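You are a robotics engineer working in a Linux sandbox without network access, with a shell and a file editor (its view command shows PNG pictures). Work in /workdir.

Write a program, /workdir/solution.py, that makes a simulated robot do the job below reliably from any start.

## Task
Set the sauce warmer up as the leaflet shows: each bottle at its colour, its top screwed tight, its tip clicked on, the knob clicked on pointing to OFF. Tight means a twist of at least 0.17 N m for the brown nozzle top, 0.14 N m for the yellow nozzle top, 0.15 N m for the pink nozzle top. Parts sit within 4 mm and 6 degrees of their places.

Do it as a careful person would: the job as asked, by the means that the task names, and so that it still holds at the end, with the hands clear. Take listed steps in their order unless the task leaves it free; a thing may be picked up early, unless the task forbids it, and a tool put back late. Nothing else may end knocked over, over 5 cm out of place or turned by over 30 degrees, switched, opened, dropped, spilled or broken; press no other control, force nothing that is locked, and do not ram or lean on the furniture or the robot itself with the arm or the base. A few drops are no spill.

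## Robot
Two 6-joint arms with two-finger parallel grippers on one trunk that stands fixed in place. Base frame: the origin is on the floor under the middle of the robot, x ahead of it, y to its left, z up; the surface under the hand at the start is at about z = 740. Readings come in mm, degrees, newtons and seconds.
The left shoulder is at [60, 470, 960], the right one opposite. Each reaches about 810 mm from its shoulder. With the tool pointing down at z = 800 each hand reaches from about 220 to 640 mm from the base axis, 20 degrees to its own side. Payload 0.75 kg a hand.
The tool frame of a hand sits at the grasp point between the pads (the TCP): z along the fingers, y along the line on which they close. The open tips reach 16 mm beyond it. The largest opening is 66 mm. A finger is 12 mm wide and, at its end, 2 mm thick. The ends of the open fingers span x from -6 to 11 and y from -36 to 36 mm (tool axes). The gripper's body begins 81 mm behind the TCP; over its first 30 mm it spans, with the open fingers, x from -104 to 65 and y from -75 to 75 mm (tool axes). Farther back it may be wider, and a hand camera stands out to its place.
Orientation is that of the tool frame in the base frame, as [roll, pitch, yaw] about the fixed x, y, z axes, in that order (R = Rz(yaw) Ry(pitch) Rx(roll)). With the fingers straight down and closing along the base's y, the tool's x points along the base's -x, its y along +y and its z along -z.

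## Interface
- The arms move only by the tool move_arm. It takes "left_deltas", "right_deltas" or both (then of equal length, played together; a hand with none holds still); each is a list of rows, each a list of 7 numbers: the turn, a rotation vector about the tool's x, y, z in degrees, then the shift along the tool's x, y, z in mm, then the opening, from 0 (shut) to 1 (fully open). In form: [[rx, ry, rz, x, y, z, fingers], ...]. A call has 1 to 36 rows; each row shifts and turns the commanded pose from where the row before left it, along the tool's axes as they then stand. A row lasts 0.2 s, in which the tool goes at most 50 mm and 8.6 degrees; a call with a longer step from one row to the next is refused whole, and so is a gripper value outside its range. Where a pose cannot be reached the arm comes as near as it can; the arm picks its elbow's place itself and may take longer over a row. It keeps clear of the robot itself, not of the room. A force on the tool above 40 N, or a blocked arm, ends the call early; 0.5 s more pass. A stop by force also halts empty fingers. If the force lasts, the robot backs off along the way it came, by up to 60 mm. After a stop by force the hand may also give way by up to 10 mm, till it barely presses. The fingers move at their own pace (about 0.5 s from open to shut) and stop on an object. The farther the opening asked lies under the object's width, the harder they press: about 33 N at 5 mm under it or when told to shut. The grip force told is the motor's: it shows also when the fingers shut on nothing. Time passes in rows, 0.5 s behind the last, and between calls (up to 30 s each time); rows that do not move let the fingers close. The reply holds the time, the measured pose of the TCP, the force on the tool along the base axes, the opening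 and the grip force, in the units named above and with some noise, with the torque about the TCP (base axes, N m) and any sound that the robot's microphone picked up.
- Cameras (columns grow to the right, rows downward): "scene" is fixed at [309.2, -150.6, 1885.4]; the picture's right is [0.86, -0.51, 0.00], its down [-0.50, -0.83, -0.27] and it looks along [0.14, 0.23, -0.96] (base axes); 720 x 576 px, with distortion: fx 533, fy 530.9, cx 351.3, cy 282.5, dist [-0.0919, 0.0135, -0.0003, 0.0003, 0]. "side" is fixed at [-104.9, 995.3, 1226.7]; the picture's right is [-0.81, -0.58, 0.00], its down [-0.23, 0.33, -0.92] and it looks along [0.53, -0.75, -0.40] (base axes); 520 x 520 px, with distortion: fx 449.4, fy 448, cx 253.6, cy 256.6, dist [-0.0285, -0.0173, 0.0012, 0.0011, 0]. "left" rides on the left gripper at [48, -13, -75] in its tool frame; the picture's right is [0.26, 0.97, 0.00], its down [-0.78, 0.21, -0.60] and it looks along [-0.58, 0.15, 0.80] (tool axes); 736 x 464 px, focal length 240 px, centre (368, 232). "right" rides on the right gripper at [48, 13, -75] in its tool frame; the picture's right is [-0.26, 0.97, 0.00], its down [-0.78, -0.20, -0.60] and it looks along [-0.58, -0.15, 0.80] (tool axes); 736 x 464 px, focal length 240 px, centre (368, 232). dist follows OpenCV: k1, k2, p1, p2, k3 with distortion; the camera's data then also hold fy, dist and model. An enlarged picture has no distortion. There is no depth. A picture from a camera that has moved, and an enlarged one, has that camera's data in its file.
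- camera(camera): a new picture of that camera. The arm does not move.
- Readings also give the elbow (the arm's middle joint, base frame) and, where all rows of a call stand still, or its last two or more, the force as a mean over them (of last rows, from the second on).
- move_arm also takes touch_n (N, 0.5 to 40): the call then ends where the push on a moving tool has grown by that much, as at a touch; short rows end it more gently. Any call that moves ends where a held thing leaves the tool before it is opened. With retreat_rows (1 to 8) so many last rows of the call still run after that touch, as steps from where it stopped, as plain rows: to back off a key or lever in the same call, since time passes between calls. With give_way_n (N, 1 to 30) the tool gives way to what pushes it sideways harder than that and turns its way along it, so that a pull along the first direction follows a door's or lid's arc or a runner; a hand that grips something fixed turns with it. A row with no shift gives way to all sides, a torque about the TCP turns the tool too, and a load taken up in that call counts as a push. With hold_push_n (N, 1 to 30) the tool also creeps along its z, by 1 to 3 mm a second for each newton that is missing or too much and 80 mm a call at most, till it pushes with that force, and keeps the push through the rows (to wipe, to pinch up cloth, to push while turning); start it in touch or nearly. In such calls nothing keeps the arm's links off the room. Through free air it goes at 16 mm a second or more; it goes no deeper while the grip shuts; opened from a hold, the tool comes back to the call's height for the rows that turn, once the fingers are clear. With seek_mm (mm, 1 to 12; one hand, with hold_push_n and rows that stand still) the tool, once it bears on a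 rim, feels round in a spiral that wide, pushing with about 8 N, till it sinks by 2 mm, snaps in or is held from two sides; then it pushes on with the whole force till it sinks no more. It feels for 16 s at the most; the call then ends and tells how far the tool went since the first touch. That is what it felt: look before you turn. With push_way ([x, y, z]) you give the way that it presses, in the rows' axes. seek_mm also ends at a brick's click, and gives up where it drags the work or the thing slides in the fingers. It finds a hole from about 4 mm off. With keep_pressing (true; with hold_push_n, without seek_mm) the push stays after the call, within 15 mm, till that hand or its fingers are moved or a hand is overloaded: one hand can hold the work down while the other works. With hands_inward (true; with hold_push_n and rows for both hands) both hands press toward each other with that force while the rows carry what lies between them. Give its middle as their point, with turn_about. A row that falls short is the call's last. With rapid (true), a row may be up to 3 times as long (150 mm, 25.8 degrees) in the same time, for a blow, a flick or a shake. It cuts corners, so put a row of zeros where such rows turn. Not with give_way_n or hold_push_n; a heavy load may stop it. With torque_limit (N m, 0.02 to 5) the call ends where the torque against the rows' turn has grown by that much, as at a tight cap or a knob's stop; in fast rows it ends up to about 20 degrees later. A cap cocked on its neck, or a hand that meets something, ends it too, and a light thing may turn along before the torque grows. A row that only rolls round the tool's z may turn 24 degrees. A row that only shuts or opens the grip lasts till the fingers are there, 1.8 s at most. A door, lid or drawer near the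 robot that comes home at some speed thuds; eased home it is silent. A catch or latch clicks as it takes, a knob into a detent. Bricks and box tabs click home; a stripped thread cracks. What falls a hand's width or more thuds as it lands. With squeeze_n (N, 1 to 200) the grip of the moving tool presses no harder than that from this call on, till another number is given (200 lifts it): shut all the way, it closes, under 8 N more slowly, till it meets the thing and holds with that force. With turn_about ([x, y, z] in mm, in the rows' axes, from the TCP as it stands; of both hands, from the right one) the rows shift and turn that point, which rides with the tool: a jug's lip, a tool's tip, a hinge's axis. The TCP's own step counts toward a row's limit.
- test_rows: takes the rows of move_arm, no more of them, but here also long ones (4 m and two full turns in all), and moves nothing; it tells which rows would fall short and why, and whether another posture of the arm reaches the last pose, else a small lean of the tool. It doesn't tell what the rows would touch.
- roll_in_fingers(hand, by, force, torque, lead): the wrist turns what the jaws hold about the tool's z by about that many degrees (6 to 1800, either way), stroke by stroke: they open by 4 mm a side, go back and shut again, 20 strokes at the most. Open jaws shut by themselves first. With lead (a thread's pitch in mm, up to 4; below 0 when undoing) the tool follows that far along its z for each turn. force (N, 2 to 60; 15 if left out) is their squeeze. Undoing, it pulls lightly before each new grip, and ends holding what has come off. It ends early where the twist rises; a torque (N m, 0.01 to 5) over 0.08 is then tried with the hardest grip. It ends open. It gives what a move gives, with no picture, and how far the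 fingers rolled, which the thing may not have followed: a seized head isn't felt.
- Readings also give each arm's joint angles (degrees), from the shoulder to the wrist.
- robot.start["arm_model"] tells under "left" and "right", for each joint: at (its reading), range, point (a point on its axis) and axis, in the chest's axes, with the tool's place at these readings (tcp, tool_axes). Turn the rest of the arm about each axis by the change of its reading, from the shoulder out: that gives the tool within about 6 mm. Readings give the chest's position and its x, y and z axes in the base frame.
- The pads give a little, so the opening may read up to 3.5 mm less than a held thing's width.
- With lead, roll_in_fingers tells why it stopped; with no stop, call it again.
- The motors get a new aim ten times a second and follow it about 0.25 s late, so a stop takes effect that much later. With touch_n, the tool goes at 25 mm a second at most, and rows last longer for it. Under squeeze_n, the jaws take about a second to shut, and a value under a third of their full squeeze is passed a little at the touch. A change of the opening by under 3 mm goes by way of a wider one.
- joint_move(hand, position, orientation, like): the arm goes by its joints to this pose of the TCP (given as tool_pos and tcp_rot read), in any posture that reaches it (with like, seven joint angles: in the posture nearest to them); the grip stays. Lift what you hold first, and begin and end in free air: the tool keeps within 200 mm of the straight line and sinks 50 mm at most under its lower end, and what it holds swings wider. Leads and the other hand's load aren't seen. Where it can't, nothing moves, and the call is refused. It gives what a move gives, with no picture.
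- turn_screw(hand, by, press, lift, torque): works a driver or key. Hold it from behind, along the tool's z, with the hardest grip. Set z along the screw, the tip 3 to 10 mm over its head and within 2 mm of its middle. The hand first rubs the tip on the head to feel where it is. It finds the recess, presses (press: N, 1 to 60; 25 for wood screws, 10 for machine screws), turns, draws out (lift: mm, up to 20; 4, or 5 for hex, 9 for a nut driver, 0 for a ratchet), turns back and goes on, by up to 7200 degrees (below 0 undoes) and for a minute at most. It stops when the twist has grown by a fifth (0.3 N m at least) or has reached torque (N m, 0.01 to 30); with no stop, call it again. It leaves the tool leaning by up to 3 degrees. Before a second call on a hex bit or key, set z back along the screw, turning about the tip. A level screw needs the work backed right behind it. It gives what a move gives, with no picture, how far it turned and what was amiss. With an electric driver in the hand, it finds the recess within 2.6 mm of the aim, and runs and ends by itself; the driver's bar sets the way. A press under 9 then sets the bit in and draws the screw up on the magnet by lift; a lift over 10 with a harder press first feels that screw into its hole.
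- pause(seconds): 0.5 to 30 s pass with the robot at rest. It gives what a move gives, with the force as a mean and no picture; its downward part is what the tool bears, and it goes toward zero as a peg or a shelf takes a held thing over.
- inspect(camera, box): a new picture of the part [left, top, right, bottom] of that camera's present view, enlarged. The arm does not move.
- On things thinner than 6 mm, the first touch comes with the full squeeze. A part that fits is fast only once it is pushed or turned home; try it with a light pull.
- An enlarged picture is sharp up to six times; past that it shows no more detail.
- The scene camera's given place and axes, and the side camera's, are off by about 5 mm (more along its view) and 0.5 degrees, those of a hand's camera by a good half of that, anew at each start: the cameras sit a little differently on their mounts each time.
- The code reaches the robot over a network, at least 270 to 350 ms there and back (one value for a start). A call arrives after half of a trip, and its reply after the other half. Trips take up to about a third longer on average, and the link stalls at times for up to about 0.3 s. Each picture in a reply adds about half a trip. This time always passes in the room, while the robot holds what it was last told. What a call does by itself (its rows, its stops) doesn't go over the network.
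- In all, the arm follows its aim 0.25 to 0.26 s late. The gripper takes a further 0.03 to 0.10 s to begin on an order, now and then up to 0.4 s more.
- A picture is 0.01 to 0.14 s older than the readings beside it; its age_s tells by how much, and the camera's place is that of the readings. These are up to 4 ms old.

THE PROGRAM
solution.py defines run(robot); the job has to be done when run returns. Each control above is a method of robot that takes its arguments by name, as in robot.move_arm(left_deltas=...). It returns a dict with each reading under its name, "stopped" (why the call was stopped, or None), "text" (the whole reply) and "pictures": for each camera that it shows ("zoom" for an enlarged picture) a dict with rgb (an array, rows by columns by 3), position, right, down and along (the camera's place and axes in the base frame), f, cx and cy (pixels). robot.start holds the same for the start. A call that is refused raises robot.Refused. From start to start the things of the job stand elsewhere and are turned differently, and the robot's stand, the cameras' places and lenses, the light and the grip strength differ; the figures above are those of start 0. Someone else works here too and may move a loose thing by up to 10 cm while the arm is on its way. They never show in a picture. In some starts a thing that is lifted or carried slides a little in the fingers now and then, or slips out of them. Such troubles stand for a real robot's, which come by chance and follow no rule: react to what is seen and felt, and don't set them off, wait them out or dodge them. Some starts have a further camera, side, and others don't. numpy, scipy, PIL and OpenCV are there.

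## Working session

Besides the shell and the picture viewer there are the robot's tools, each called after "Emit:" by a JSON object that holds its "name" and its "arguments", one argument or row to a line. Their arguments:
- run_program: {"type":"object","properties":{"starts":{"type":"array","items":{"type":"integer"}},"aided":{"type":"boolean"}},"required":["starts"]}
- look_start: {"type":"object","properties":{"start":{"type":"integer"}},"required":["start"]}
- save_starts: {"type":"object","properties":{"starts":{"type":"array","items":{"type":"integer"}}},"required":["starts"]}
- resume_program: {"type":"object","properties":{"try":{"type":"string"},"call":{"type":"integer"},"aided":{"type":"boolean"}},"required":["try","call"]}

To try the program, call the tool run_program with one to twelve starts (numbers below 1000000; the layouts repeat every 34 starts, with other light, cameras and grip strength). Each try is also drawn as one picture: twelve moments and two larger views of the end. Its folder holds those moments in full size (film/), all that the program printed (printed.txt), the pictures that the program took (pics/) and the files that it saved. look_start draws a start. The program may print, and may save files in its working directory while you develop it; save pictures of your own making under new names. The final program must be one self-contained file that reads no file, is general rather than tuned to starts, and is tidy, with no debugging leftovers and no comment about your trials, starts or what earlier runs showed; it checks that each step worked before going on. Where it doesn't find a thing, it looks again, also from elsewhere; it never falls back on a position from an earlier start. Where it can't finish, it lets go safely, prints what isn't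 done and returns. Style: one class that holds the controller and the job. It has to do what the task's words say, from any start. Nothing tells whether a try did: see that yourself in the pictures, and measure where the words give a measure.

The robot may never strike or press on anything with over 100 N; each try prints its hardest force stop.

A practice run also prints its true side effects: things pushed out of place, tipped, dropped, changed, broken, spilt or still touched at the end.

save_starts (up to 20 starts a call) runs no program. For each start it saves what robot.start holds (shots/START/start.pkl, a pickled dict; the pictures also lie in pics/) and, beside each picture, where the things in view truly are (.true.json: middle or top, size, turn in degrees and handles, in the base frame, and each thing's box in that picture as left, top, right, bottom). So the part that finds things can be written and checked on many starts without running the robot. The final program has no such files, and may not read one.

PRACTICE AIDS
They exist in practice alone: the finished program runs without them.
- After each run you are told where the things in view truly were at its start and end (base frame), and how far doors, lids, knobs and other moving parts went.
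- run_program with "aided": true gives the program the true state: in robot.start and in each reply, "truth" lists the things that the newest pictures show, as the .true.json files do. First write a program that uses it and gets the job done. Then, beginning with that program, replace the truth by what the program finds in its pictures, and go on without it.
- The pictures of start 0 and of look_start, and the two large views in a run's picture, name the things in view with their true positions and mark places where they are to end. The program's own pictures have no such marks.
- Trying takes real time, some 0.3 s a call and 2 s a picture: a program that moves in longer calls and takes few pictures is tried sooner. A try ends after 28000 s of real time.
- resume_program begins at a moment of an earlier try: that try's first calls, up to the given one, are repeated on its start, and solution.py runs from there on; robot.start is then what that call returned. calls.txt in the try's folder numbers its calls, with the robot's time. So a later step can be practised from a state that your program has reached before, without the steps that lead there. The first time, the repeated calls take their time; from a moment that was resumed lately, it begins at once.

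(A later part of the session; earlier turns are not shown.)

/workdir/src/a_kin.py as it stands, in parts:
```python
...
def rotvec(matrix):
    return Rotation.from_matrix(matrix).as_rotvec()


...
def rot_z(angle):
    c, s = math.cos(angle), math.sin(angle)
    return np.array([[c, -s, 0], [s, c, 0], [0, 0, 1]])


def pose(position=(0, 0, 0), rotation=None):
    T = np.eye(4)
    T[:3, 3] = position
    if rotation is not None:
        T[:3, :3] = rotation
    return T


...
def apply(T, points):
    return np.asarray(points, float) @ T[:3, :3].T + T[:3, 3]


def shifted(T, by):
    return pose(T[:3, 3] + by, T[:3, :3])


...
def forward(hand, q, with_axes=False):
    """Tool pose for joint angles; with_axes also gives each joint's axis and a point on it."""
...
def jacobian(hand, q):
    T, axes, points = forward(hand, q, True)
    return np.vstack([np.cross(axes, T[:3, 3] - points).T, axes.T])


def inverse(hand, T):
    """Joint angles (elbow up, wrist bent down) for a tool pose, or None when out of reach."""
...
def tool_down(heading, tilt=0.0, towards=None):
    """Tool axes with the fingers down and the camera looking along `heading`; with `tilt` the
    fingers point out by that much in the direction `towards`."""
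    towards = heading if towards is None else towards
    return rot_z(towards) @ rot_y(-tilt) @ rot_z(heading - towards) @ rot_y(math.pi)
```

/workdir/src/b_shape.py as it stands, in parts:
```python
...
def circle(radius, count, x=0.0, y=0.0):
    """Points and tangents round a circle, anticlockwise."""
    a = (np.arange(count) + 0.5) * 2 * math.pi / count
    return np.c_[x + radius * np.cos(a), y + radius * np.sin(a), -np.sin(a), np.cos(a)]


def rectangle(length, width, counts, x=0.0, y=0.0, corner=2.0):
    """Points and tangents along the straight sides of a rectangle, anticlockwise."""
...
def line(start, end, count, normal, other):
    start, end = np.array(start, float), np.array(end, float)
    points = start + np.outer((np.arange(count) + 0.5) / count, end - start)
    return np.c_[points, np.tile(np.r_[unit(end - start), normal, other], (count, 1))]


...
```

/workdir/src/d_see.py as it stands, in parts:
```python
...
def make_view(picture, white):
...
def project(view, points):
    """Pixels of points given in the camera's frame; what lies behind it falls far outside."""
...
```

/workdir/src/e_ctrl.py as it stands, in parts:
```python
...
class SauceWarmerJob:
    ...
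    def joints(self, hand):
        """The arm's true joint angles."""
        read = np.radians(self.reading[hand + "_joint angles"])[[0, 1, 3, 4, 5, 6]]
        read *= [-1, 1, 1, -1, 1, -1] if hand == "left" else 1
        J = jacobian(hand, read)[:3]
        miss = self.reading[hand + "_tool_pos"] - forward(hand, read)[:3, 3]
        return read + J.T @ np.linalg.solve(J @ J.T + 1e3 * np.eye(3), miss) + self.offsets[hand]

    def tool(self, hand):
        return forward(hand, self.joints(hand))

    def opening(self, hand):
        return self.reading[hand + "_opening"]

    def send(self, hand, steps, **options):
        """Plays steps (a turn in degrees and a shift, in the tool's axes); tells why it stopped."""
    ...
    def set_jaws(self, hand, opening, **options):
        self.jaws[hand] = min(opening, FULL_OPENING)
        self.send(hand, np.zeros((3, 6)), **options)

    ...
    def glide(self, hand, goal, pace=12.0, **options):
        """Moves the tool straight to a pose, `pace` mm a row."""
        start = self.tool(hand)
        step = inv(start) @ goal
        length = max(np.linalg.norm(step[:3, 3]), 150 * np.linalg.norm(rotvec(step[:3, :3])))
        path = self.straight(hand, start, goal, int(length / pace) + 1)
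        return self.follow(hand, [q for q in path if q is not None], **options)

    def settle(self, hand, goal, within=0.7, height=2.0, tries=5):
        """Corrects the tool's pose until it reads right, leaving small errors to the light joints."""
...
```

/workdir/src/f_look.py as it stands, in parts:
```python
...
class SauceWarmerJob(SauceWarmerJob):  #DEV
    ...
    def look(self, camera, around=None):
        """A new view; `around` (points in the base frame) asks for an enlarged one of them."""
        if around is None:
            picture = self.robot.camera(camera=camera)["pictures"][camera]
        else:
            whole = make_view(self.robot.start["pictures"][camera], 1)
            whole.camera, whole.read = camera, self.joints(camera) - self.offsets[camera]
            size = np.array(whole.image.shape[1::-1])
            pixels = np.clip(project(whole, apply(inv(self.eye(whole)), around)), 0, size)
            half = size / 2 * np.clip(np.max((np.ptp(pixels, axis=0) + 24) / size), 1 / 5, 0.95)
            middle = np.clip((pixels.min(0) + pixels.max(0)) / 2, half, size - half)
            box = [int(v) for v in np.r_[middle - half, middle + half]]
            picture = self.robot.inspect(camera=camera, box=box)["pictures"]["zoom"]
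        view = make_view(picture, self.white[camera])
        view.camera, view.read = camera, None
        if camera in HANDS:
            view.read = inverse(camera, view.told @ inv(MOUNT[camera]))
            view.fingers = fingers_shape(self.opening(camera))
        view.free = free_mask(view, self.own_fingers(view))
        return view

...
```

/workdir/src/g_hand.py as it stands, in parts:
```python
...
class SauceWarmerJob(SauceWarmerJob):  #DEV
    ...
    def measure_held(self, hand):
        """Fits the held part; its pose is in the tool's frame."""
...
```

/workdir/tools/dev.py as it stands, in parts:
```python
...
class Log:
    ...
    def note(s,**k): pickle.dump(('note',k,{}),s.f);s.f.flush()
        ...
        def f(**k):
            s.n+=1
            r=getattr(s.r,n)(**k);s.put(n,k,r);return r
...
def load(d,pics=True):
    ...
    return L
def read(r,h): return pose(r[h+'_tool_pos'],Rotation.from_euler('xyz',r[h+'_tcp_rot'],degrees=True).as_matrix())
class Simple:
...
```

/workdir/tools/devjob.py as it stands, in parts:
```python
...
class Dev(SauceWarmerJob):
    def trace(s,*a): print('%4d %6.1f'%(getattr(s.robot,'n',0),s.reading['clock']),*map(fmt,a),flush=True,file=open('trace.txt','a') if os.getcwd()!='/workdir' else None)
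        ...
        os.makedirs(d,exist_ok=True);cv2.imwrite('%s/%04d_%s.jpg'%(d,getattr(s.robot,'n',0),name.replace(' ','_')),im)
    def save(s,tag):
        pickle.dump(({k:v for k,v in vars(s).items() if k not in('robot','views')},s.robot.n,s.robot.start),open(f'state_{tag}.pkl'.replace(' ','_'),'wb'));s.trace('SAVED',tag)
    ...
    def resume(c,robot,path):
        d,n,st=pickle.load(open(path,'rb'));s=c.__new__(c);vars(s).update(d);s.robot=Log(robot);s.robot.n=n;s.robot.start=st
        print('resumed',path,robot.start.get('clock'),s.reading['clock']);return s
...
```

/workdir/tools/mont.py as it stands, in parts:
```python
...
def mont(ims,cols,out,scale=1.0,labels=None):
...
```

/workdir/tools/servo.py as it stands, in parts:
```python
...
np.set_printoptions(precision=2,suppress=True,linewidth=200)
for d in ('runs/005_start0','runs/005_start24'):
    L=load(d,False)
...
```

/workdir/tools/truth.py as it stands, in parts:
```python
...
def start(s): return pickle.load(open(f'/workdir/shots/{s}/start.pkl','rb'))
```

View /workdir/view/m.png

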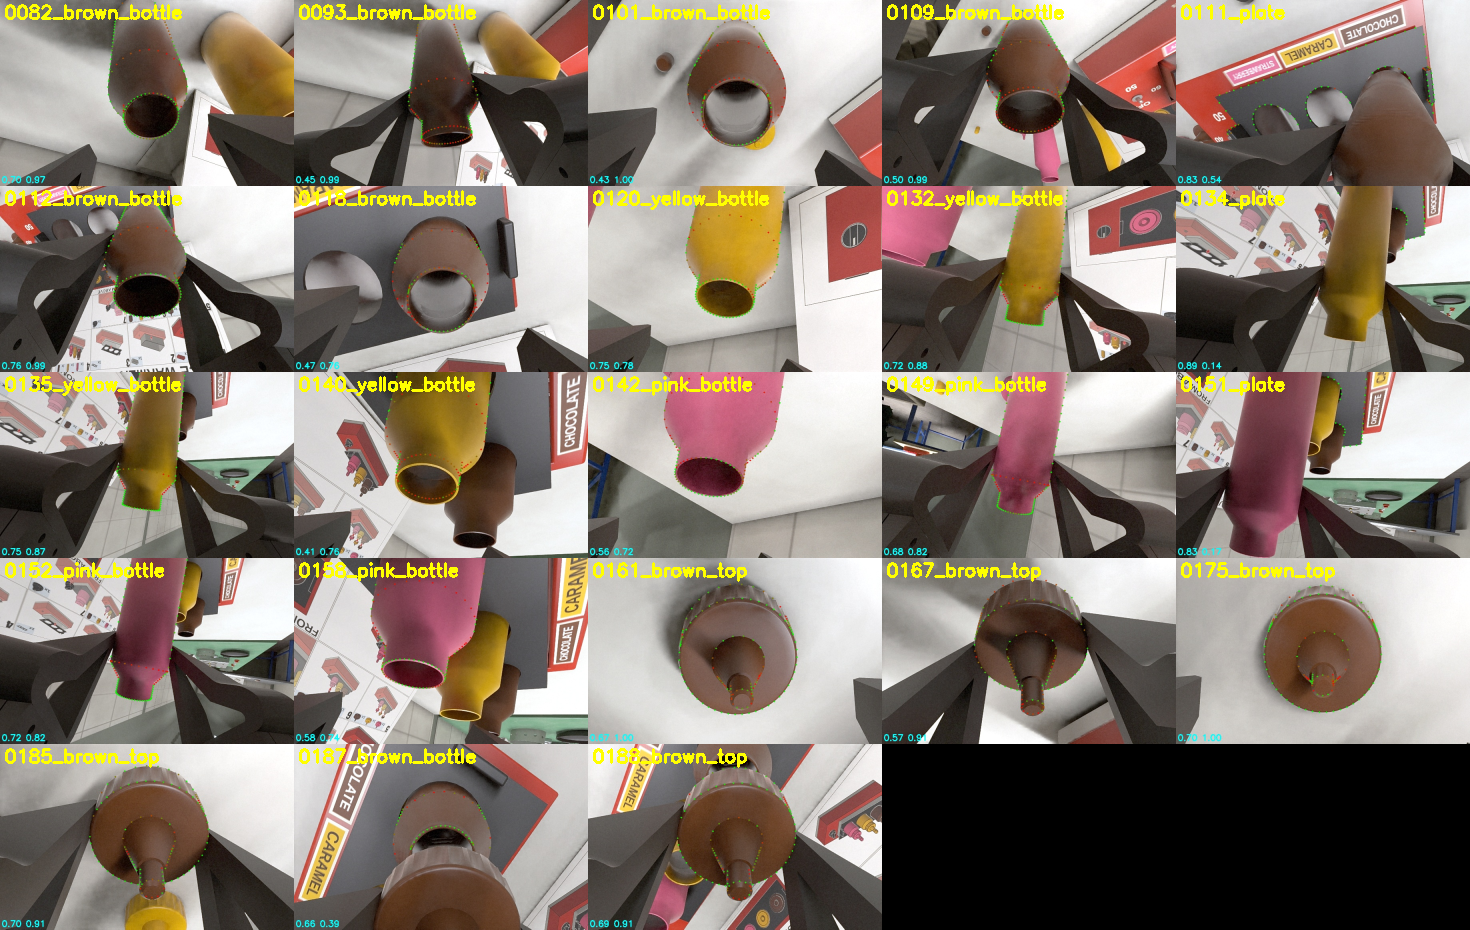

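```bash
cd /workdir && cat > tools/servo2.py <<'E'
import sys; sys.path.insert(0,'/workdir/tools')
from devjob import *
np.set_printoptions(precision=2,suppress=True,linewidth=250,floatmode='fixed',sign=' ')
def series(dirs,h):
    L=[]
    for d in dirs: L+=load(d,False)
    cmd=read(L[0][2],h);out=[]
    for n,k,r in L[1:]:
        if n!='move_arm': continue
        own=h+'_deltas' in k
        for row in k.get(h+'_deltas',[]): cmd=cmd@pose(row[3:6],rot(np.radians(row[:3])))
        T=read(r,h);q=inverse(h,T);c=inverse(h,cmd)
        F=np.r_[np.array(r.get(h+'_mean force',r[h+'_wrist_force']))/1000,r[h+'_torque']]
        out.append((own,r['clock'],q,c,jacobian(h,q).T@F,r['stopped']))
    return out
if __name__=='__main__':
    h=sys.argv[1];p=None
    for own,t,q,c,tau,st in series(sys.argv[2:],h):
        if own and p is not None: print('%6.1f'%t,'dq',np.clip((q-p)/DEG,-9.99,9.99),'c-q',(c-q)/DEG,'tau',tau,'STOP' if st else '')
        p=q
E
python3 tools/servo2.py right runs/006_start0 runs/007_start0 runs/008_start0
```

```text
   7.7 dq [-9.99 -9.99  9.99  0.04  4.62 -9.99] c-q [ 0.98 -0.73  0.12 -0.94  0.48  0.80] tau [ 0.23 -0.18 -3.12  0.23 -2.00  0.02] 
  14.1 dq [ 9.99  9.99 -9.99  0.06 -9.99  9.99] c-q [ 0.07  0.33  0.11  0.33 -0.57 -0.31] tau [-0.14  0.52  3.46  0.04  2.48  0.04] 
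  17.9 dq [ 0.01  2.18 -1.04 -0.12 -1.97 -9.99] c-q [ 0.10  0.49 -0.36  0.24 -0.20 -0.23] tau [-0.39  0.40  3.35  0.01  2.41  0.08] 
  22.2 dq [-1.62 -1.18 -7.79  0.16  9.99  9.99] c-q [-0.26 -1.39 -0.74  0.04  0.30  0.18] tau [ 0.30  2.82  1.54  0.03 -0.42 -0.04] 
  25.4 dq [ 1.67  1.18 -6.10 -9.99 -9.99  9.99] c-q [ 0.18  0.15  0.30 -0.24 -0.78  0.62] tau [-1.55  1.40  4.74  0.21  3.80  0.01] 
  29.7 dq [-9.99  0.98 -4.71  9.99  9.03 -9.99] c-q [ 0.01  0.26  0.09 -0.04 -0.42 -0.16] tau [ 0.81  2.22  5.24 -0.18  3.65  0.02] 
  34.2 dq [-0.25 -9.99  9.99 -9.99 -9.99  9.99] c-q [ 0.27 -0.87  0.27 -0.83 -0.23  0.62] tau [ 0.58 -0.15 -3.58 -0.01 -2.58  0.02] 
  38.1 dq [-9.99  9.99 -9.99  9.42  9.99  9.99] c-q [ 0.19  0.64 -0.71 -0.69  0.26  0.46] tau [ 0.07  1.22  4.49  0.08  2.63  0.00] 
  42.0 dq [ 9.99 -9.99  9.99  3.19 -5.35 -9.99] c-q [ 0.56 -0.69  0.42 -0.44 -0.43  0.44] tau [-0.20 -0.16 -3.60 -0.19 -2.01 -0.01] 
  46.0 dq [-9.99 -9.99  4.09  0.27  9.99 -9.99] c-q [ 0.82 -0.62 -0.01 -0.90  0.42  0.90] tau [ 0.27 -0.18 -3.26  0.16 -2.07 -0.00] 
 161.8 dq [ 9.99  9.99 -9.99  7.61 -9.99 -9.99] c-q [-0.01 -0.77  1.31 -0.28 -1.00 -0.31] tau [ 0.35  1.58  3.26  0.08  3.46  0.00] 
 164.5 dq [ 0.41 -2.38  9.99  0.04 -9.99 -0.79] c-q [-0.06 -2.65  0.57 -0.23 -0.44 -0.37] tau [-0.90 -1.77 -5.99 -0.05 -5.32  0.00] 
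 165.8 dq [ 0.02 -1.16  0.14  0.07 -0.29 -0.31] c-q [-0.16 -2.29 -0.68 -0.19  0.01 -0.33] tau [-0.10  2.80  0.40 -0.15 -0.96 -0.01] 
 167.9 dq [ 0.01  0.48  1.30  0.42 -2.83 -0.53] c-q [-0.34  0.16  0.52 -0.36 -0.31 -0.13] tau [ 0.05 -3.08 -2.40  0.06 -0.85 -0.03] 
 169.2 dq [-0.09  0.90  0.71 -0.37 -0.37  0.12] c-q [-0.36  0.10  0.33 -0.38 -0.10  0.33] tau [ 0.35 -1.86 -0.45  0.10  0.44 -0.03] 
 170.5 dq [-0.08  0.41 -0.78  0.11  0.81  0.40] c-q [-0.20 -0.30  0.12 -0.35 -0.32  0.11] tau [ 0.62  2.36  5.31 -0.18  4.19 -0.06] 
 171.7 dq [-0.02 -0.01  0.45  0.04 -0.52 -0.56] c-q [ 0.00 -2.17  0.65 -0.43 -0.49  0.17] tau [-0.51 -1.96 -5.04  0.04 -4.15  0.01] 
 173.0 dq [ 0.19 -0.10  0.18 -0.03 -0.22  0.75] c-q [-0.05 -2.51  0.34 -0.42 -0.13 -0.05] tau [-0.77 -0.61 -3.78  0.00 -3.47 -0.02] 
 174.3 dq [ 0.03 -0.08 -0.40  0.14  0.46 -0.91] c-q [-0.26 -2.76  0.35 -0.43 -0.27  0.03] tau [-0.15  0.74 -2.59  0.02 -2.91  0.01] 
 176.0 dq [-0.01 -0.12 -0.47 -0.00  0.59 -0.03] c-q [-0.25 -2.64  0.82 -0.43 -0.87  0.06] tau [ 0.50  2.74  1.79 -0.06  0.40 -0.02] 
 178.1 dq [-0.11 -1.81 -2.76 -0.68  4.28  1.67] c-q [-0.27 -2.55 -0.54 -0.28  0.19 -0.05] tau [ 0.25  4.32  2.41 -0.04  0.26  0.02] 
 185.3 dq [ 9.99 -9.99  9.99 -6.16 -9.99  9.99] c-q [ 0.01 -0.05  1.09 -0.44 -0.59  0.67] tau [ 0.58 -2.43 -2.20  0.14 -0.55 -0.03] 
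 186.6 dq [ 0.03  0.66  0.90  0.06 -0.59  0.85] c-q [-0.07  0.04  0.97  0.28 -0.51 -0.08] tau [ 0.17 -2.75 -2.54 -0.06 -0.71 -0.08] 
 189.1 dq [-0.04  1.83  1.51  0.36 -3.42 -0.84] c-q [-0.13  0.29  0.68  0.40 -0.36 -0.20] tau [ 0.02 -3.01 -2.46  0.01 -0.55  0.00] 
 191.4 dq [ 0.00 -0.04  0.10 -0.00 -0.16 -0.00] c-q [-0.13  0.33  0.58  0.40 -0.20 -0.20] tau [-0.20 -0.31 -0.68  0.06 -0.28  0.06] 
 194.1 dq [-0.04 -5.26 -5.80  0.52  9.99 -0.37] c-q [-0.14 -1.93 -0.39 -0.05  0.27  0.04] tau [ 0.05  3.56  2.40 -0.08  0.30 -0.02] 
 198.8 dq [-9.99 -9.99  9.99  1.17  9.99 -3.40] c-q [ 0.22 -0.89 -0.00 -0.89  0.47  0.58] tau [ 0.20 -0.09 -3.12  0.38 -2.07  0.03] 
 331.3 dq [ 9.99  9.99 -9.99  1.84 -9.99 -9.99] c-q [ 0.01 -0.10  0.37 -0.21 -0.52 -0.23] tau [-0.15  0.82  3.30 -0.13  2.93  0.07] 
 333.9 dq [ 0.59  2.14  2.34 -0.34 -5.58 -0.17] c-q [ 0.04 -0.22  1.22 -0.35 -0.56 -0.15] tau [-0.44 -2.96 -2.37  0.06 -0.76  0.06] 
 336.1 dq [ 0.11  1.98  0.72  0.17 -2.58 -0.07] c-q [-0.04 -0.21  0.92 -0.36 -0.40  0.18] tau [-0.19 -2.04 -0.79 -0.12  0.30 -0.06] 
 337.3 dq [-0.03  0.08 -0.43 -0.04  0.23  0.41] c-q [-0.13 -0.66  0.49 -0.51 -0.35  0.08] tau [ 0.05  2.35  4.80 -0.13  3.25 -0.01] 
 339.0 dq [ 0.02 -0.02  0.04 -0.07 -0.14  0.05] c-q [-0.14 -0.63  0.45 -0.44 -0.21  0.03] tau [ 0.07 -0.00  1.14  0.01  1.21 -0.02] 
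 341.1 dq [ 0.01 -3.14 -0.13 -0.30  4.17  0.02] c-q [-0.19 -2.46 -0.31 -0.28  0.39 -0.26] tau [-0.20  3.63  1.36 -0.02 -0.49  0.06] 
 346.2 dq [ 9.99 -8.58  9.99  1.78 -9.54 -9.99] c-q [ 0.02  0.28  0.51  0.34 -0.05 -0.06] tau [-0.32 -2.55 -2.06 -0.07 -0.48 -0.03] 
 347.6 dq [ 0.14  1.25 -0.01  0.61 -0.20  0.28] c-q [-0.07  0.10  0.61  0.40 -0.07 -0.02] tau [-0.03 -2.05 -1.16 -0.01 -0.08  0.00] 
 350.1 dq [-0.07  2.03 -0.09  0.50 -1.53 -0.66] c-q [-0.21  0.28  0.83  0.15 -0.95 -0.06] tau [ 0.81 -1.69  1.98  0.07  2.30 -0.03] 
 352.2 dq [-0.01  0.01 -0.02  0.00  0.01 -0.01] c-q [-0.20  0.28  0.84  0.15 -0.96 -0.05] tau [-0.11 -0.35 -0.54  0.10 -0.27  0.06] 
 354.7 dq [ 0.01 -5.61 -1.12 -0.63  7.08  1.37] c-q [-0.19 -2.24 -0.07  0.11  0.12 -0.23] tau [ 0.00  2.89  0.69  0.03 -0.75  0.05] 
 359.9 dq [-9.99 -9.99  9.99 -3.33  9.99  9.99] c-q [ 0.92 -0.70 -0.42 -0.97  0.41  1.15] tau [ 0.14  0.23 -2.89  0.29 -1.56 -0.02] 
```

```bash
cd /workdir && cat > tools/servo3.py <<'E'
import sys; sys.path.insert(0,'/workdir/tools')
from devjob import *
np.set_printoptions(precision=2,suppress=True,linewidth=250,floatmode='fixed',sign=' ')
def series(dirs,h):
    L=[]
    for d in dirs: L+=load(d,False)
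    cmd=read(L[0][2],h);out=[];prev=None
    for n,k,r in L[1:]:
        if n!='move_arm': continue
        own=h+'_deltas' in k
        T=read(r,h);q=inverse(h,T)
        _,ax,pts=forward(h,q,True)
        F=np.array(r.get(h+'_mean force',r[h+'_wrist_force']))/1000
        tau=np.cross(ax[:3],pts[3]-pts[:3])@F
        if own and prev is not None:
            c=prev[0];mid=None
            for row in k[h+'_deltas']:
                if any(row[:6]): mid=c
                c=c@pose(row[3:6],rot(np.radians(row[:3])))
            qc=inverse(h,c)
            if qc is not None and mid is not None and inverse(h,mid) is not None:
                out.append(dict(t=r['clock'],dq=(q-prev[1])/DEG,ds=(qc-q)/DEG,dtau=tau-prev[2],tau=tau,stop=r['stopped'] or len(k)>1,last=(qc-inverse(h,mid))/DEG,
                  dist=np.linalg.norm((T-prev[0])[:3,3]),R=np.linalg.norm((pts[3]-pts[0])[:2]),M=ax[3:]@r[h+'_torque'],dM=ax[3:]@r[h+'_torque']-prev[3]))
        prev=(T,q,tau,ax[3:]@r[h+'_torque'])
    return out
if __name__=='__main__':
  ims=[]
  for dirs in (['runs/006_start0','runs/007_start0','runs/008_start0'],['runs/006_start27'],['runs/005_start24']):
    for h in HANDS:
        S=series(dirs,h);s=[e for e in S if e['dist']<45 and not e['stop']]
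        if len(s)>3:
          for j in range(3):
            x=np.array([e['dtau'][j] for e in s]);y=np.array([e['ds'][j] for e in s]);a=x@y/(x@x);print(dirs[0],h,j,len(s),'deg/Nm %.3f (rev %.3f) resid %.2f of %.2f'%(a,y@y/(x@y),np.std(y-a*x),np.std(y)))
        for j in (1,2):
            im=np.full((240,300,3),255,np.uint8);cv2.line(im,(0,120),(300,120),(0,0,0));cv2.rectangle(im,(0,0),(299,239),(0,0,0))
            for v in (-4,-2,2,4): cv2.line(im,(0,120-v*24),(300,120-v*24),(200,200,200))
            for e in S:
                if not e['stop'] and abs(e['dq'][j])>.3: cv2.circle(im,(int((e['R']-150)*.62),int(120-24*e['tau'][j])),3,(255,0,0) if e['last'][j]>0 else (0,0,255),-1 if e['dist']<70 else 1)
            cv2.putText(im,dirs[0][-7:]+h+str(j),(5,15),0,.5,(0,0,0));ims.append(im)
  from mont import mont;mont(ims,4,'view/m.png')
E
python3 tools/servo3.py
```

```text
runs/006_start0 left 0 48 deg/Nm -0.198 (rev -0.752) resid 0.11 of 0.13
runs/006_start0 left 1 48 deg/Nm -0.344 (rev -0.374) resid 0.21 of 0.67
runs/006_start0 left 2 48 deg/Nm -0.180 (rev -0.388) resid 0.35 of 0.47
runs/006_start0 right 0 17 deg/Nm -0.209 (rev -0.903) resid 0.09 of 0.10
runs/006_start0 right 1 17 deg/Nm -0.361 (rev -0.413) resid 0.32 of 0.88
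runs/006_start0 right 2 17 deg/Nm -0.363 (rev -0.630) resid 0.47 of 0.70
runs/005_start24 left 0 4 deg/Nm -0.725 (rev -0.834) resid 0.08 of 0.26
runs/005_start24 left 1 4 deg/Nm -0.455 (rev -0.479) resid 0.20 of 0.83
runs/005_start24 left 2 4 deg/Nm -0.201 (rev -0.285) resid 0.22 of 0.38
runs/005_start24 right 0 5 deg/Nm -0.252 (rev -0.484) resid 0.06 of 0.13
runs/005_start24 right 1 5 deg/Nm -0.510 (rev -0.551) resid 0.19 of 1.10
runs/005_start24 right 2 5 deg/Nm -0.442 (rev -0.478) resid 0.17 of 0.52
```

View /workdir/view/m.png

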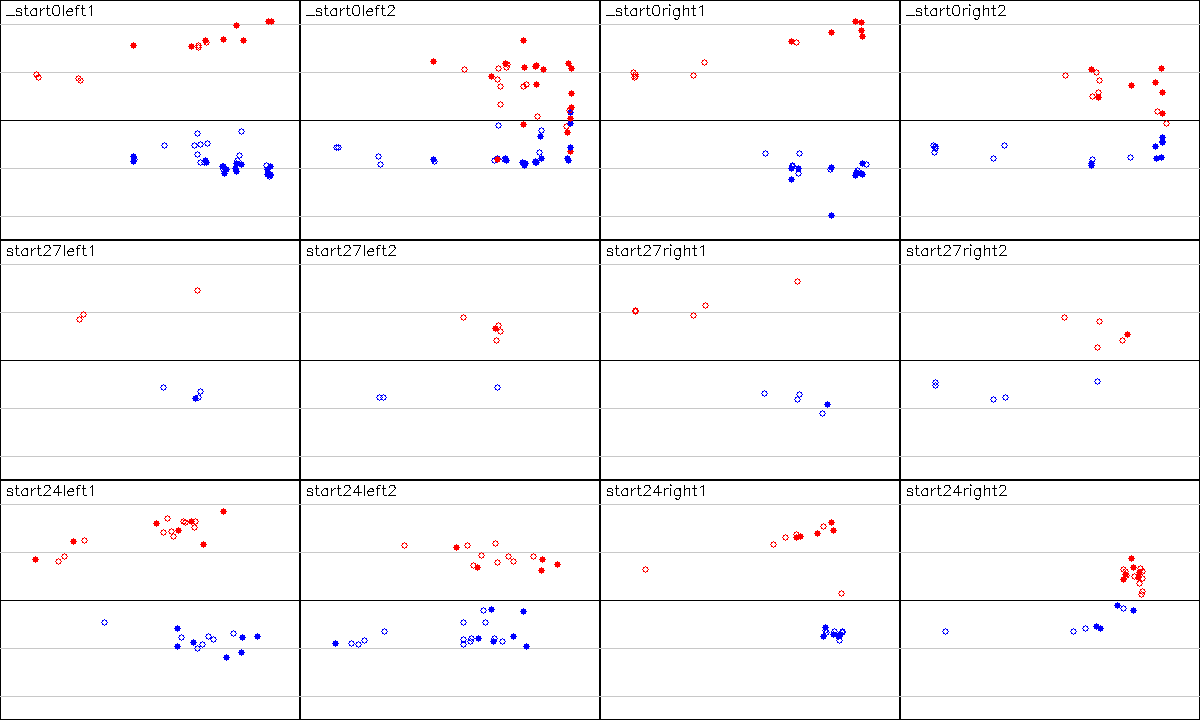

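```bash
cd /workdir && python3 - <<'E'
s=open('tools/devjob.py').read()
s=s.replace("    def save(s,tag):","""    def rep(s,t,h='left'):
        r=s.reading;T=s.tool(h)
        known=('clock','left_','right_','chest','left joints','right joints')
        s.trace(t,T,'F',np.array(r.get(h+'_mean force',r[h+'_wrist_force'])),'Mz %.3f'%(T[:3,2]@r[h+'_torque']),'op',s.opening(h),r[h+'_gripper_force'],' | '.join(l for l in r['text'].split('\\n') if not l.startswith(known)))
    def save(s,tag):""")
open('tools/devjob.py','w').write(s)
E
cat > solution.py <<'E'
import sys; sys.path.insert(0,'/workdir/tools')
from devjob import *
def run(robot):
    j=Dev.resume(robot,'/workdir/runs/008_start0/state_top.pkl')
    h='left'
    neck=apply(j.f.pose,[0,0,148.5])
    T=pose(neck,j.p.goal[:3,:3])@inv(j.held[h][1]);j.trace('rim',T)
    j.glide(h,shifted(T,8*UP),6);j.settle(h,shifted(T,6*UP),0.6,4)
    side=make_view(j.robot.start['pictures']['side'],1);u,v=project(side,apply(inv(side.told),neck));box=[int(x) for x in (u-40,v-40,u+40,v+40)]
    j.glide(h,shifted(T,-14*UP),2,touch_n=12);j.rep('down')
    j.robot.inspect(camera='side',box=box);j.measure_held(h)
    about=[float(v) for v in j.held[h][1][:3,3]]
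    j.send(h,[[0,0,-20,0,0,0]]*7+[[0]*6]*2,hold_push_n=5,turn_about=about);j.rep('back')
    j.save('back')
    for s in range(3):
        for k in range(7):
            st=j.send(h,[[0,0,10,0,0,0]]*4+[[0]*6]*2,hold_push_n=12,torque_limit=0.25,turn_about=about);j.rep('turn')
            if st: break
        j.robot.inspect(camera='side',box=box);j.measure_held(h)
        if st: break
        j.set_jaws(h,50);j.rep('open')
        j.send(h,[[0,0,-20,0,0,0]]*14+[[0]*6]*2,turn_about=about);j.rep('back')
        j.set_jaws(h,0);j.rep('shut')
    j.set_jaws(h,50);j.glide(h,shifted(j.tool(h),50*UP));j.robot.inspect(camera='side',box=box)
E
```

```text
(no output)
```

Emit:
{"name": "resume_program", "arguments": {
  "try": "008_start0",
  "call": 188
}}

```text
start 0: the program ran to its end; ended at 480 s after 45 calls; force stops 0; side effects: sw choc is still touched; picture: runs/009_start0/film.png
truly, at the start (base frame, mm): warmer housing middle [480.0, 181.0, 788.0], turned -91.0 degrees; water pan middle [602.0, 556.0, 782.0], turned -104.0 degrees; bottle plate middle [396.0, 563.0, 757.0], turned -94.0 degrees; brown squeeze bottle middle [605.0, -130.0, 814.0], turned 21.0 degrees; yellow squeeze bottle middle [568.0, -42.0, 814.0], turned 8.0 degrees; pink squeeze bottle middle [497.0, -132.0, 814.0], turned -178.0 degrees; brown nozzle top middle [483.0, -60.0, 761.0], turned -94.0 degrees; brown tip cap middle [259.0, -49.0, 749.0], turned 19.0 degrees; yellow nozzle top middle [367.0, -36.0, 761.0], turned 70.0 degrees; yellow tip cap middle [407.0, -311.0, 749.0], turned -104.0 degrees; pink nozzle top middle [505.0, -207.0, 761.0], turned -98.0 degrees; pink tip cap middle [347.0, 275.0, 749.0], turned 74.0 degrees; thermostat knob middle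 [337.0, 138.0, 753.0], turned 79.0 degrees; leaflet middle [721.0, 179.0, 873.0], turned -90.0 degrees
truly, at the end (base frame, mm): warmer housing middle [480.0, 181.0, 788.0], turned -91.0 degrees; water pan middle [487.0, 212.0, 802.0], turned 89.0 degrees; bottle plate middle [486.0, 212.0, 851.0], turned -90.0 degrees; brown squeeze bottle middle [486.0, 283.0, 883.0], turned 111.0 degrees; yellow squeeze bottle middle [487.0, 212.0, 838.0], turned 95.0 degrees; pink squeeze bottle middle [486.0, 141.0, 838.0], turned -73.0 degrees; brown nozzle top middle [487.0, 282.0, 970.0], turned 67.0 degrees; brown tip cap middle [259.0, -49.0, 749.0], turned 19.0 degrees; yellow nozzle top middle [367.0, -36.0, 761.0], turned 70.0 degrees; yellow tip cap middle [407.0, -311.0, 749.0], turned -104.0 degrees; pink nozzle top middle [505.0, -207.0, 761.0], turned -98.0 degrees; pink tip cap middle [347.0, 275.0, 749.0], turned 74.0 degrees; thermostat knob middle [337.0, 138.0, 753.0], turned 79.0 degrees; leaflet middle [721.0, 179.0, 873.0], turned -90.0 degrees
resumed /workdir/runs/008_start0/state_top.pkl 387.4 386.5
```

```bash
cd /workdir; cut -c1-330 runs/009_start0/trace.txt; ls runs/009_start0/pics | grep png | tail -12
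```

```text
 188  386.5 rim <490.0 279.3 932.7 y104.3 t0.5>
 189  390.9 settle [-1.3 0.4 -7.5] [0.16 0.60 0.04]
 190  392.2 settle [0.30 0.52 0.29] [-0.03 0.17 0.14]
 191  394.9 down <489.5 278.8 927.1 y104.5 t0.8> F [-1.2 0.0 2.4] Mz 0.006 op 38.70 32.80 stopped in row 8 (left hand): the force on the tool changed by as much as was asked; the commanded pose now lies on the row's line, as far along as the tool got
 193  394.9 held brown top 0.67 0.90 [0.08 -0.17 -0.27] [0.23 0.05 0.00]
 194  398.7 back <491.2 285.1 926.9 y-115.7 t0.2> F [7.4 -2.5 10.8] Mz 0.039 op 38.70 33.50 
 194  398.7 SAVED back
 195  400.9 turn <492.7 284.3 926.4 y-154.6 t0.6> F [1.4 -0.0 14.8] Mz -0.068 op 38.70 33.10 
 196  402.9 turn <493.0 281.7 926.0 y165.1 t0.9> F [-4.0 2.5 15.4] Mz -0.110 op 38.70 33.40 
 197  405.1 turn <492.1 278.6 925.6 y125.2 t0.9> F [2.2 -1.3 18.6] Mz -0.062 op 38.70 32.80 
 198  407.1 turn <489.9 277.4 925.4 y85.2 t0.7> F [3.8 -1.4 19.1] Mz -0.062 op 38.70 32.70 
 199  409.2 turn <487.7 278.8 925.1 y45.0 t0.5> F [8.2 -3.1 17.9] Mz -0.061 op 38.70 32.70 
 200  411.3 turn <486.9 280.8 924.6 y5.2 t0.4> F [7.2 -2.6 16.3] Mz -0.111 op 38.70 32.60 
 201  412.8 turn <487.3 282.0 924.5 y-21.6 t0.4> F [9.0 -3.2 17.0] Mz -0.090 op 38.70 33.20 left hand out of reach, approached as far as the arm can: row 3 (row 3: joint 6 at its end (1 is at the shoulder); short by 0.0 mm and 3.0 degrees)
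 203  412.8 held brown top 0.67 0.91 [-0.03 0.00 -0.15] [0.14 -0.18 0.00]
 204  416.6 open <487.0 281.9 924.7 y-21.7 t0.5> F [6.3 -2.8 2.7] Mz 0.021 op 49.70 0.10 
 205  420.7 back <488.0 285.0 910.7 y-103.0 t1.4> F [7.7 -3.6 3.6] Mz 0.048 op 49.70 0.00 
 206  422.3 shut <488.2 285.1 911.2 y-102.7 t1.3> F [0.5 -0.5 2.5] Mz 0.078 op 38.20 32.70 
 207  424.8 turn <492.0 284.2 910.9 y-141.7 t0.2> F [7.0 -3.4 17.5] Mz -0.038 op 38.20 32.20 
 208  426.9 turn <493.7 283.3 910.6 y178.1 t0.6> F [-1.7 0.6 17.7] Mz -0.067 op 38.20 32.50 
 209  429.7 turn <493.1 280.0 910.7 y138.3 t0.7> F [-3.7 2.2 17.9] Mz -0.121 op 38.20 32.60 
 210  433.0 turn <491.3 278.3 910.6 y98.0 t0.7> F [0.6 -0.7 16.5] Mz -0.130 op 38.20 33.10 
 211  435.9 turn <489.3 277.7 910.6 y58.1 t0.5> F [4.7 -2.7 15.9] Mz -0.182 op 38.20 32.60 
 212  437.9 turn <488.2 279.9 910.6 y18.2 t0.3> F [10.6 -4.2 17.2] Mz -0.161 op 38.20 32.90 
 213  440.1 turn <488.2 281.9 910.6 y-21.0 t0.5> F [10.6 -4.2 16.8] Mz -0.173 op 38.20 32.90 
 215  440.1 held brown top 0.36 0.88 [-0.39 0.09 0.15] [-0.14 -0.66 -0.00]
 216  443.8 open <488.0 281.6 910.9 y-21.3 t0.6> F [2.0 -0.8 0.9] Mz -0.009 op 50.20 0.10 
 217  447.9 back <489.5 285.0 899.0 y-103.2 t0.8> F [12.7 -6.1 8.6] Mz 0.110 op 51.50 9.40 
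 218  449.7 shut <489.4 285.1 899.1 y-103.0 t0.8> F [4.0 -2.4 4.4] Mz 0.109 op 51.00 31.10 
 219  452.2 turn <492.9 283.5 898.5 y-142.0 t0.4> F [5.6 -2.9 15.9] Mz -0.070 op 51.00 31.30 
 220  454.3 turn <493.7 282.7 898.4 y178.3 t0.7> F [-0.5 0.6 14.3] Mz -0.130 op 51.00 31.20 
 221  456.4 turn <493.0 278.9 898.1 y138.1 t0.9> F [-5.9 1.8 16.0] Mz -0.133 op 51.00 31.30 
 222  458.9 turn <491.9 277.8 897.8 y98.4 t0.8> F [1.2 -0.8 15.4] Mz -0.111 op 50.70 31.10 
 223  461.4 turn <489.4 278.4 897.9 y58.5 t0.6> F [4.4 -2.5 15.9] Mz -0.158 op 50.70 31.00 
 224  463.9 turn <487.9 279.5 897.7 y18.2 t0.7> F [9.0 -4.2 17.0] Mz -0.120 op 50.70 30.80 
 225  465.9 turn <487.9 282.2 897.3 y-21.2 t0.6> F [8.2 -3.1 17.8] Mz -0.241 op 50.70 31.20 
 227  465.9 held brown top 0.33 1.00 [-2.7 1.6 -0.6] [-1.27 0.31 -0.01]
 228  469.4 open <487.8 282.2 897.6 y-21.7 t0.7> F [2.6 -0.9 2.7] Mz -0.009 op 51.50 8.40 
 229  473.5 back <490.5 284.5 890.7 y-103.1 t0.3> F [7.1 -3.5 9.6] Mz 0.100 op 51.20 8.20 
 230  475.1 shut <490.4 284.5 890.7 y-102.7 t0.3> F [4.0 -1.5 8.4] Mz 0.040 op 50.70 30.90 
227_zoom.png
231_zoom.png
232_zoom.png
242_zoom.png
243_zoom.png
255_zoom.png
256_zoom.png
268_zoom.png
269_zoom.png
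276_zoom.png
```

```bash
cd /workdir && cat > solution.py <<'E'
import sys; sys.path.insert(0,'/workdir/tools')
from devjob import *
def run(robot):
    j=Dev.resume(robot,'/workdir/runs/009_start0/state_back.pkl')
    h='left'
    neck=apply(j.f.pose,[0,0,148.5])
    side=make_view(j.robot.start['pictures']['side'],1);u,v=project(side,apply(inv(side.told),neck));box=[int(x) for x in (u-40,v-40,u+40,v+40)]
    about=[float(v) for v in j.held[h][1][:3,3]]
    def relax():
        r=j.reading
        try: j.reading=j.robot.joint_move(hand=h,position=r[h+'_tool_pos'],orientation=r[h+'_tcp_rot'],like=r[h+'_joint angles']);j.rep('relax')
        except robot.Refused as e: j.trace('refused',e)
        j.slack[h]=-SAG
    for s in range(4):
        for k in range(6):
            st=j.send(h,[[0,0,10,0,0,0]]*4+[[0]*6]*2,hold_push_n=12,torque_limit=0.3,turn_about=about);j.rep('turn')
            if st: break
        relax()
        if st: break
        j.set_jaws(h,50);j.rep('open')
        j.send(h,[[0,0,-20,0,0,0]]*12+[[0]*6]*2,turn_about=about);j.rep('back')
        j.set_jaws(h,0);j.rep('shut');j.save('s%d'%s)
    j.set_jaws(h,56);j.glide(h,shifted(j.tool(h),50*UP));j.robot.inspect(camera='side',box=box)
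E
```

```text
(no output)
```

Emit:
{"name": "resume_program", "arguments": {
  "try": "009_start0",
  "call": 194
}}

```text
start 0: the program ran to its end; ended at 492 s after 43 calls; force stops 0; side effects: none; picture: runs/010_start0/film.png
truly, at the start (base frame, mm): warmer housing middle [480.0, 181.0, 788.0], turned -91.0 degrees; water pan middle [602.0, 556.0, 782.0], turned -104.0 degrees; bottle plate middle [396.0, 563.0, 757.0], turned -94.0 degrees; brown squeeze bottle middle [605.0, -130.0, 814.0], turned 21.0 degrees; yellow squeeze bottle middle [568.0, -42.0, 814.0], turned 8.0 degrees; pink squeeze bottle middle [497.0, -132.0, 814.0], turned -178.0 degrees; brown nozzle top middle [483.0, -60.0, 761.0], turned -94.0 degrees; brown tip cap middle [259.0, -49.0, 749.0], turned 19.0 degrees; yellow nozzle top middle [367.0, -36.0, 761.0], turned 70.0 degrees; yellow tip cap middle [407.0, -311.0, 749.0], turned -104.0 degrees; pink nozzle top middle [505.0, -207.0, 761.0], turned -98.0 degrees; pink tip cap middle [347.0, 275.0, 749.0], turned 74.0 degrees; thermostat knob middle [337.0, 138.0, 753.0], turned 79.0 degrees; leaflet middle [721.0, 179.0, 873.0], turned -90.0 degrees
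truly, at the end (base frame, mm): warmer housing middle [481.0, 181.0, 788.0], turned -91.0 degrees; water pan middle [486.0, 212.0, 802.0], turned 90.0 degrees; bottle plate middle [487.0, 211.0, 851.0], turned -91.0 degrees; brown squeeze bottle middle [489.0, 281.0, 838.0], turned -158.0 degrees; yellow squeeze bottle middle [487.0, 212.0, 838.0], turned 95.0 degrees; pink squeeze bottle middle [486.0, 141.0, 838.0], turned -74.0 degrees; brown nozzle top middle [489.0, 281.0, 923.0], turned -47.0 degrees; brown tip cap middle [259.0, -49.0, 749.0], turned 19.0 degrees; yellow nozzle top middle [367.0, -36.0, 761.0], turned 70.0 degrees; yellow tip cap middle [407.0, -311.0, 749.0], turned -104.0 degrees; pink nozzle top middle [505.0, -207.0, 761.0], turned -98.0 degrees; pink tip cap middle [347.0, 275.0, 749.0], turned 74.0 degrees; thermostat knob middle [337.0, 138.0, 753.0], turned 79.0 degrees; leaflet middle [721.0, 179.0, 873.0], turned -90.0 degrees
resumed /workdir/runs/009_start0/state_back.pkl 398.7 398.7
```

```bash
cd /workdir; cut -c1-400 runs/010_start0/trace.txt
```

```text
 195  400.9 turn <492.6 284.4 926.4 y-154.6 t0.5> F [1.2 0.2 14.8] Mz -0.038 op 38.70 32.90 
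 196  402.9 turn <493.2 281.7 926.0 y165.1 t0.9> F [-4.3 2.0 15.2] Mz -0.089 op 38.70 33.30 
 197  405.1 turn <492.0 278.5 925.8 y125.2 t0.9> F [2.7 -1.2 18.6] Mz -0.072 op 38.70 33.40 
 198  407.1 turn <490.0 277.4 925.5 y85.3 t0.7> F [4.0 -1.6 19.1] Mz -0.052 op 38.70 32.60 
 199  409.2 turn <487.8 278.6 925.0 y45.2 t0.5> F [7.0 -3.0 17.5] Mz -0.081 op 38.70 33.10 
 200  411.3 turn <486.8 280.7 924.6 y5.1 t0.4> F [7.5 -2.5 16.4] Mz -0.111 op 38.70 33.40 
 201  412.4 relax <486.8 280.8 924.7 y5.0 t0.4> F [-0.6 0.4 9.0] Mz 0.050 op 38.70 32.50 
 202  414.1 open <486.6 280.8 922.3 y5.0 t0.1> F [0.5 0.2 4.2] Mz 0.010 op 49.70 0.10 
 203  417.9 back <490.6 284.5 917.0 y-115.5 t0.6> F [5.5 -3.0 2.6] Mz 0.039 op 49.70 0.10 
 204  419.6 shut <490.6 284.7 916.9 y-115.2 t0.6> F [-0.86 0.02 0.80] Mz 0.059 op 38.70 32.90 
 204  419.6 SAVED s0
 205  421.7 turn <493.2 283.2 916.2 y-154.5 t0.5> F [-1.8 0.5 15.6] Mz -0.048 op 38.70 33.10 
 206  423.8 turn <494.0 280.7 915.6 y165.4 t0.9> F [-7.4 3.1 14.3] Mz -0.099 op 38.70 33.10 
 207  425.9 turn <492.9 277.8 915.2 y125.2 t1.0> F [2.7 -1.6 18.9] Mz -0.063 op 38.70 33.20 
 208  427.9 turn <491.0 277.1 914.8 y85.9 t0.8> F [0.9 -0.2 16.2] Mz -0.154 op 38.70 33.30 
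 209  430.0 turn <489.0 277.6 914.5 y45.3 t0.7> F [6.0 -2.8 18.0] Mz -0.089 op 38.70 32.60 
 210  432.0 turn <488.3 279.5 913.9 y5.3 t1.0> F [7.4 -3.5 18.1] Mz -0.100 op 38.70 33.10 
 211  433.1 relax <488.3 279.5 914.0 y5.2 t1.0> F [-3.2 1.1 9.0] Mz 0.040 op 38.70 33.00 
 212  434.8 open <487.9 279.7 911.6 y5.2 t0.7> F [0.1 0.3 4.1] Mz 0.010 op 49.90 0.10 
 213  438.5 back <491.6 284.0 906.0 y-115.0 t0.2> F [7.2 -3.5 2.8] Mz 0.101 op 49.90 0.10 
 214  440.1 shut <491.7 283.7 911.1 y-114.9 t0.3> F [-0.7 -0.4 6.0] Mz 0.001 op 38.20 32.10 
 214  440.1 SAVED s1
 215  443.0 turn <493.9 283.5 910.8 y-154.3 t1.0> F [-6.5 2.2 15.1] Mz -0.095 op 38.20 32.80 
 216  445.5 turn <494.4 282.4 910.9 y165.9 t1.2> F [-6.0 2.7 15.8] Mz -0.128 op 38.20 32.30 
 217  448.8 turn <492.7 278.5 911.1 y126.1 t1.2> F [-7.9 3.4 19.5] Mz -0.202 op 38.20 32.60 
 218  451.7 turn <490.6 277.6 911.2 y86.5 t0.9> F [-5.7 2.6 13.9] Mz -0.213 op 38.20 32.30 
 219  453.8 turn <490.4 279.7 910.6 y46.7 t0.8> F [2.9 -0.5 16.9] Mz -0.231 op 38.20 33.10 
 220  455.9 turn <489.3 280.3 910.6 y5.9 t1.0> F [7.5 -3.6 17.1] Mz -0.120 op 38.20 32.70 
 221  457.0 relax <489.3 280.3 910.7 y5.7 t1.0> F [-2.2 1.2 10.4] Mz 0.031 op 38.20 32.70 
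 222  458.5 open <489.2 280.3 907.8 y5.7 t0.7> F [0.1 0.2 4.1] Mz -0.010 op 50.20 0.00 
 223  462.7 back <493.0 285.1 907.5 y-114.1 t0.4> F [2.8 -0.7 5.5] Mz 0.010 op 50.20 0.10 
 224  464.4 shut <493.3 285.3 910.0 y-114.1 t0.6> F [1.4 -0.7 9.6] Mz -0.010 op 38.70 32.70 
 224  464.4 SAVED s2
 225  466.5 turn <495.1 283.4 909.9 y-153.4 t1.3> F [-2.6 1.0 16.4] Mz -0.119 op 38.70 32.50 
 226  468.5 turn <496.7 279.7 910.1 y166.9 t2.0> F [-3.3 1.1 17.2] Mz -0.174 op 38.70 33.10 
 227  470.6 turn <494.5 275.8 909.8 y127.0 t2.0> F [-10.3 3.3 15.2] Mz -0.215 op 38.70 32.80 
 228  473.5 turn <491.4 275.3 909.4 y87.0 t1.4> F [0.1 -1.4 17.4] Mz -0.180 op 38.70 32.60 
 229  476.7 turn <488.1 276.9 909.6 y46.9 t0.8> F [-2.1 -0.5 16.3] Mz -0.223 op 38.70 33.10 
 230  479.6 turn <486.8 280.5 909.7 y6.9 t0.4> F [-1.4 -0.1 15.9] Mz -0.252 op 38.70 32.90 
 231  480.6 relax <486.7 280.5 909.8 y6.7 t0.4> F [-2.8 0.0 10.0] Mz 0.012 op 38.70 32.80 
 232  482.1 open <486.4 280.5 907.0 y6.7 t0.1> F [0.2 0.0 4.0] Mz -0.030 op 49.90 0.00 
 233  485.8 back <491.2 285.2 903.3 y-113.6 t0.6> F [6.9 -2.8 6.0] Mz 0.109 op 50.40 1.60 
 234  487.4 shut <491.7 284.9 909.5 y-113.3 t0.2> F [1.3 -0.4 8.4] Mz -0.020 op 39.00 32.50 
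 234  487.4 SAVED s3
```

```bash
cd /workdir
cat > solution.py <<'E'
import sys; sys.path.insert(0,'/workdir/tools')
from devjob import *
def run(robot):
    r=Log(robot)
    for h in HANDS:
        side=1 if h=='left' else -1
        for R,z,tilt in ((400,1080,0),(530,1000,0),(640,1000,20),(450,1000,0),(340,1000,0),(230,1060,0)):
            a=-side*5*DEG
            T=pose(SHOULDER[h]*[1,1,0]+rot_z(a)@[R,0,z],tool_down(a,tilt*DEG))
            r.joint_move(hand=h,position=T[:3,3].tolist(),orientation=Rotation.from_matrix(T[:3,:3]).as_euler('xyz',degrees=True).tolist(),like=robot.start[h+'_joint angles']);r.note(hand=h,cmd=T,s=0)
            q=inverse(h,T)
            for s in (-1,1,0.0,-1,0.0):
                rows=[]
                for k in range(4):
                    q=q+s*DEG*np.array([.6,1,.8,1,1,3]);N=forward(h,q);d=inv(T)@N;T=N
                    rows.append([*np.degrees(rotvec(d[:3,:3])),*d[:3,3],1])
                r.move_arm(**{h+'_deltas':np.array(rows+[[0]*6+[1]]*(2 if s else 10)).tolist()});r.note(hand=h,cmd=T,s=s)
E
```

```text
(no output)
```

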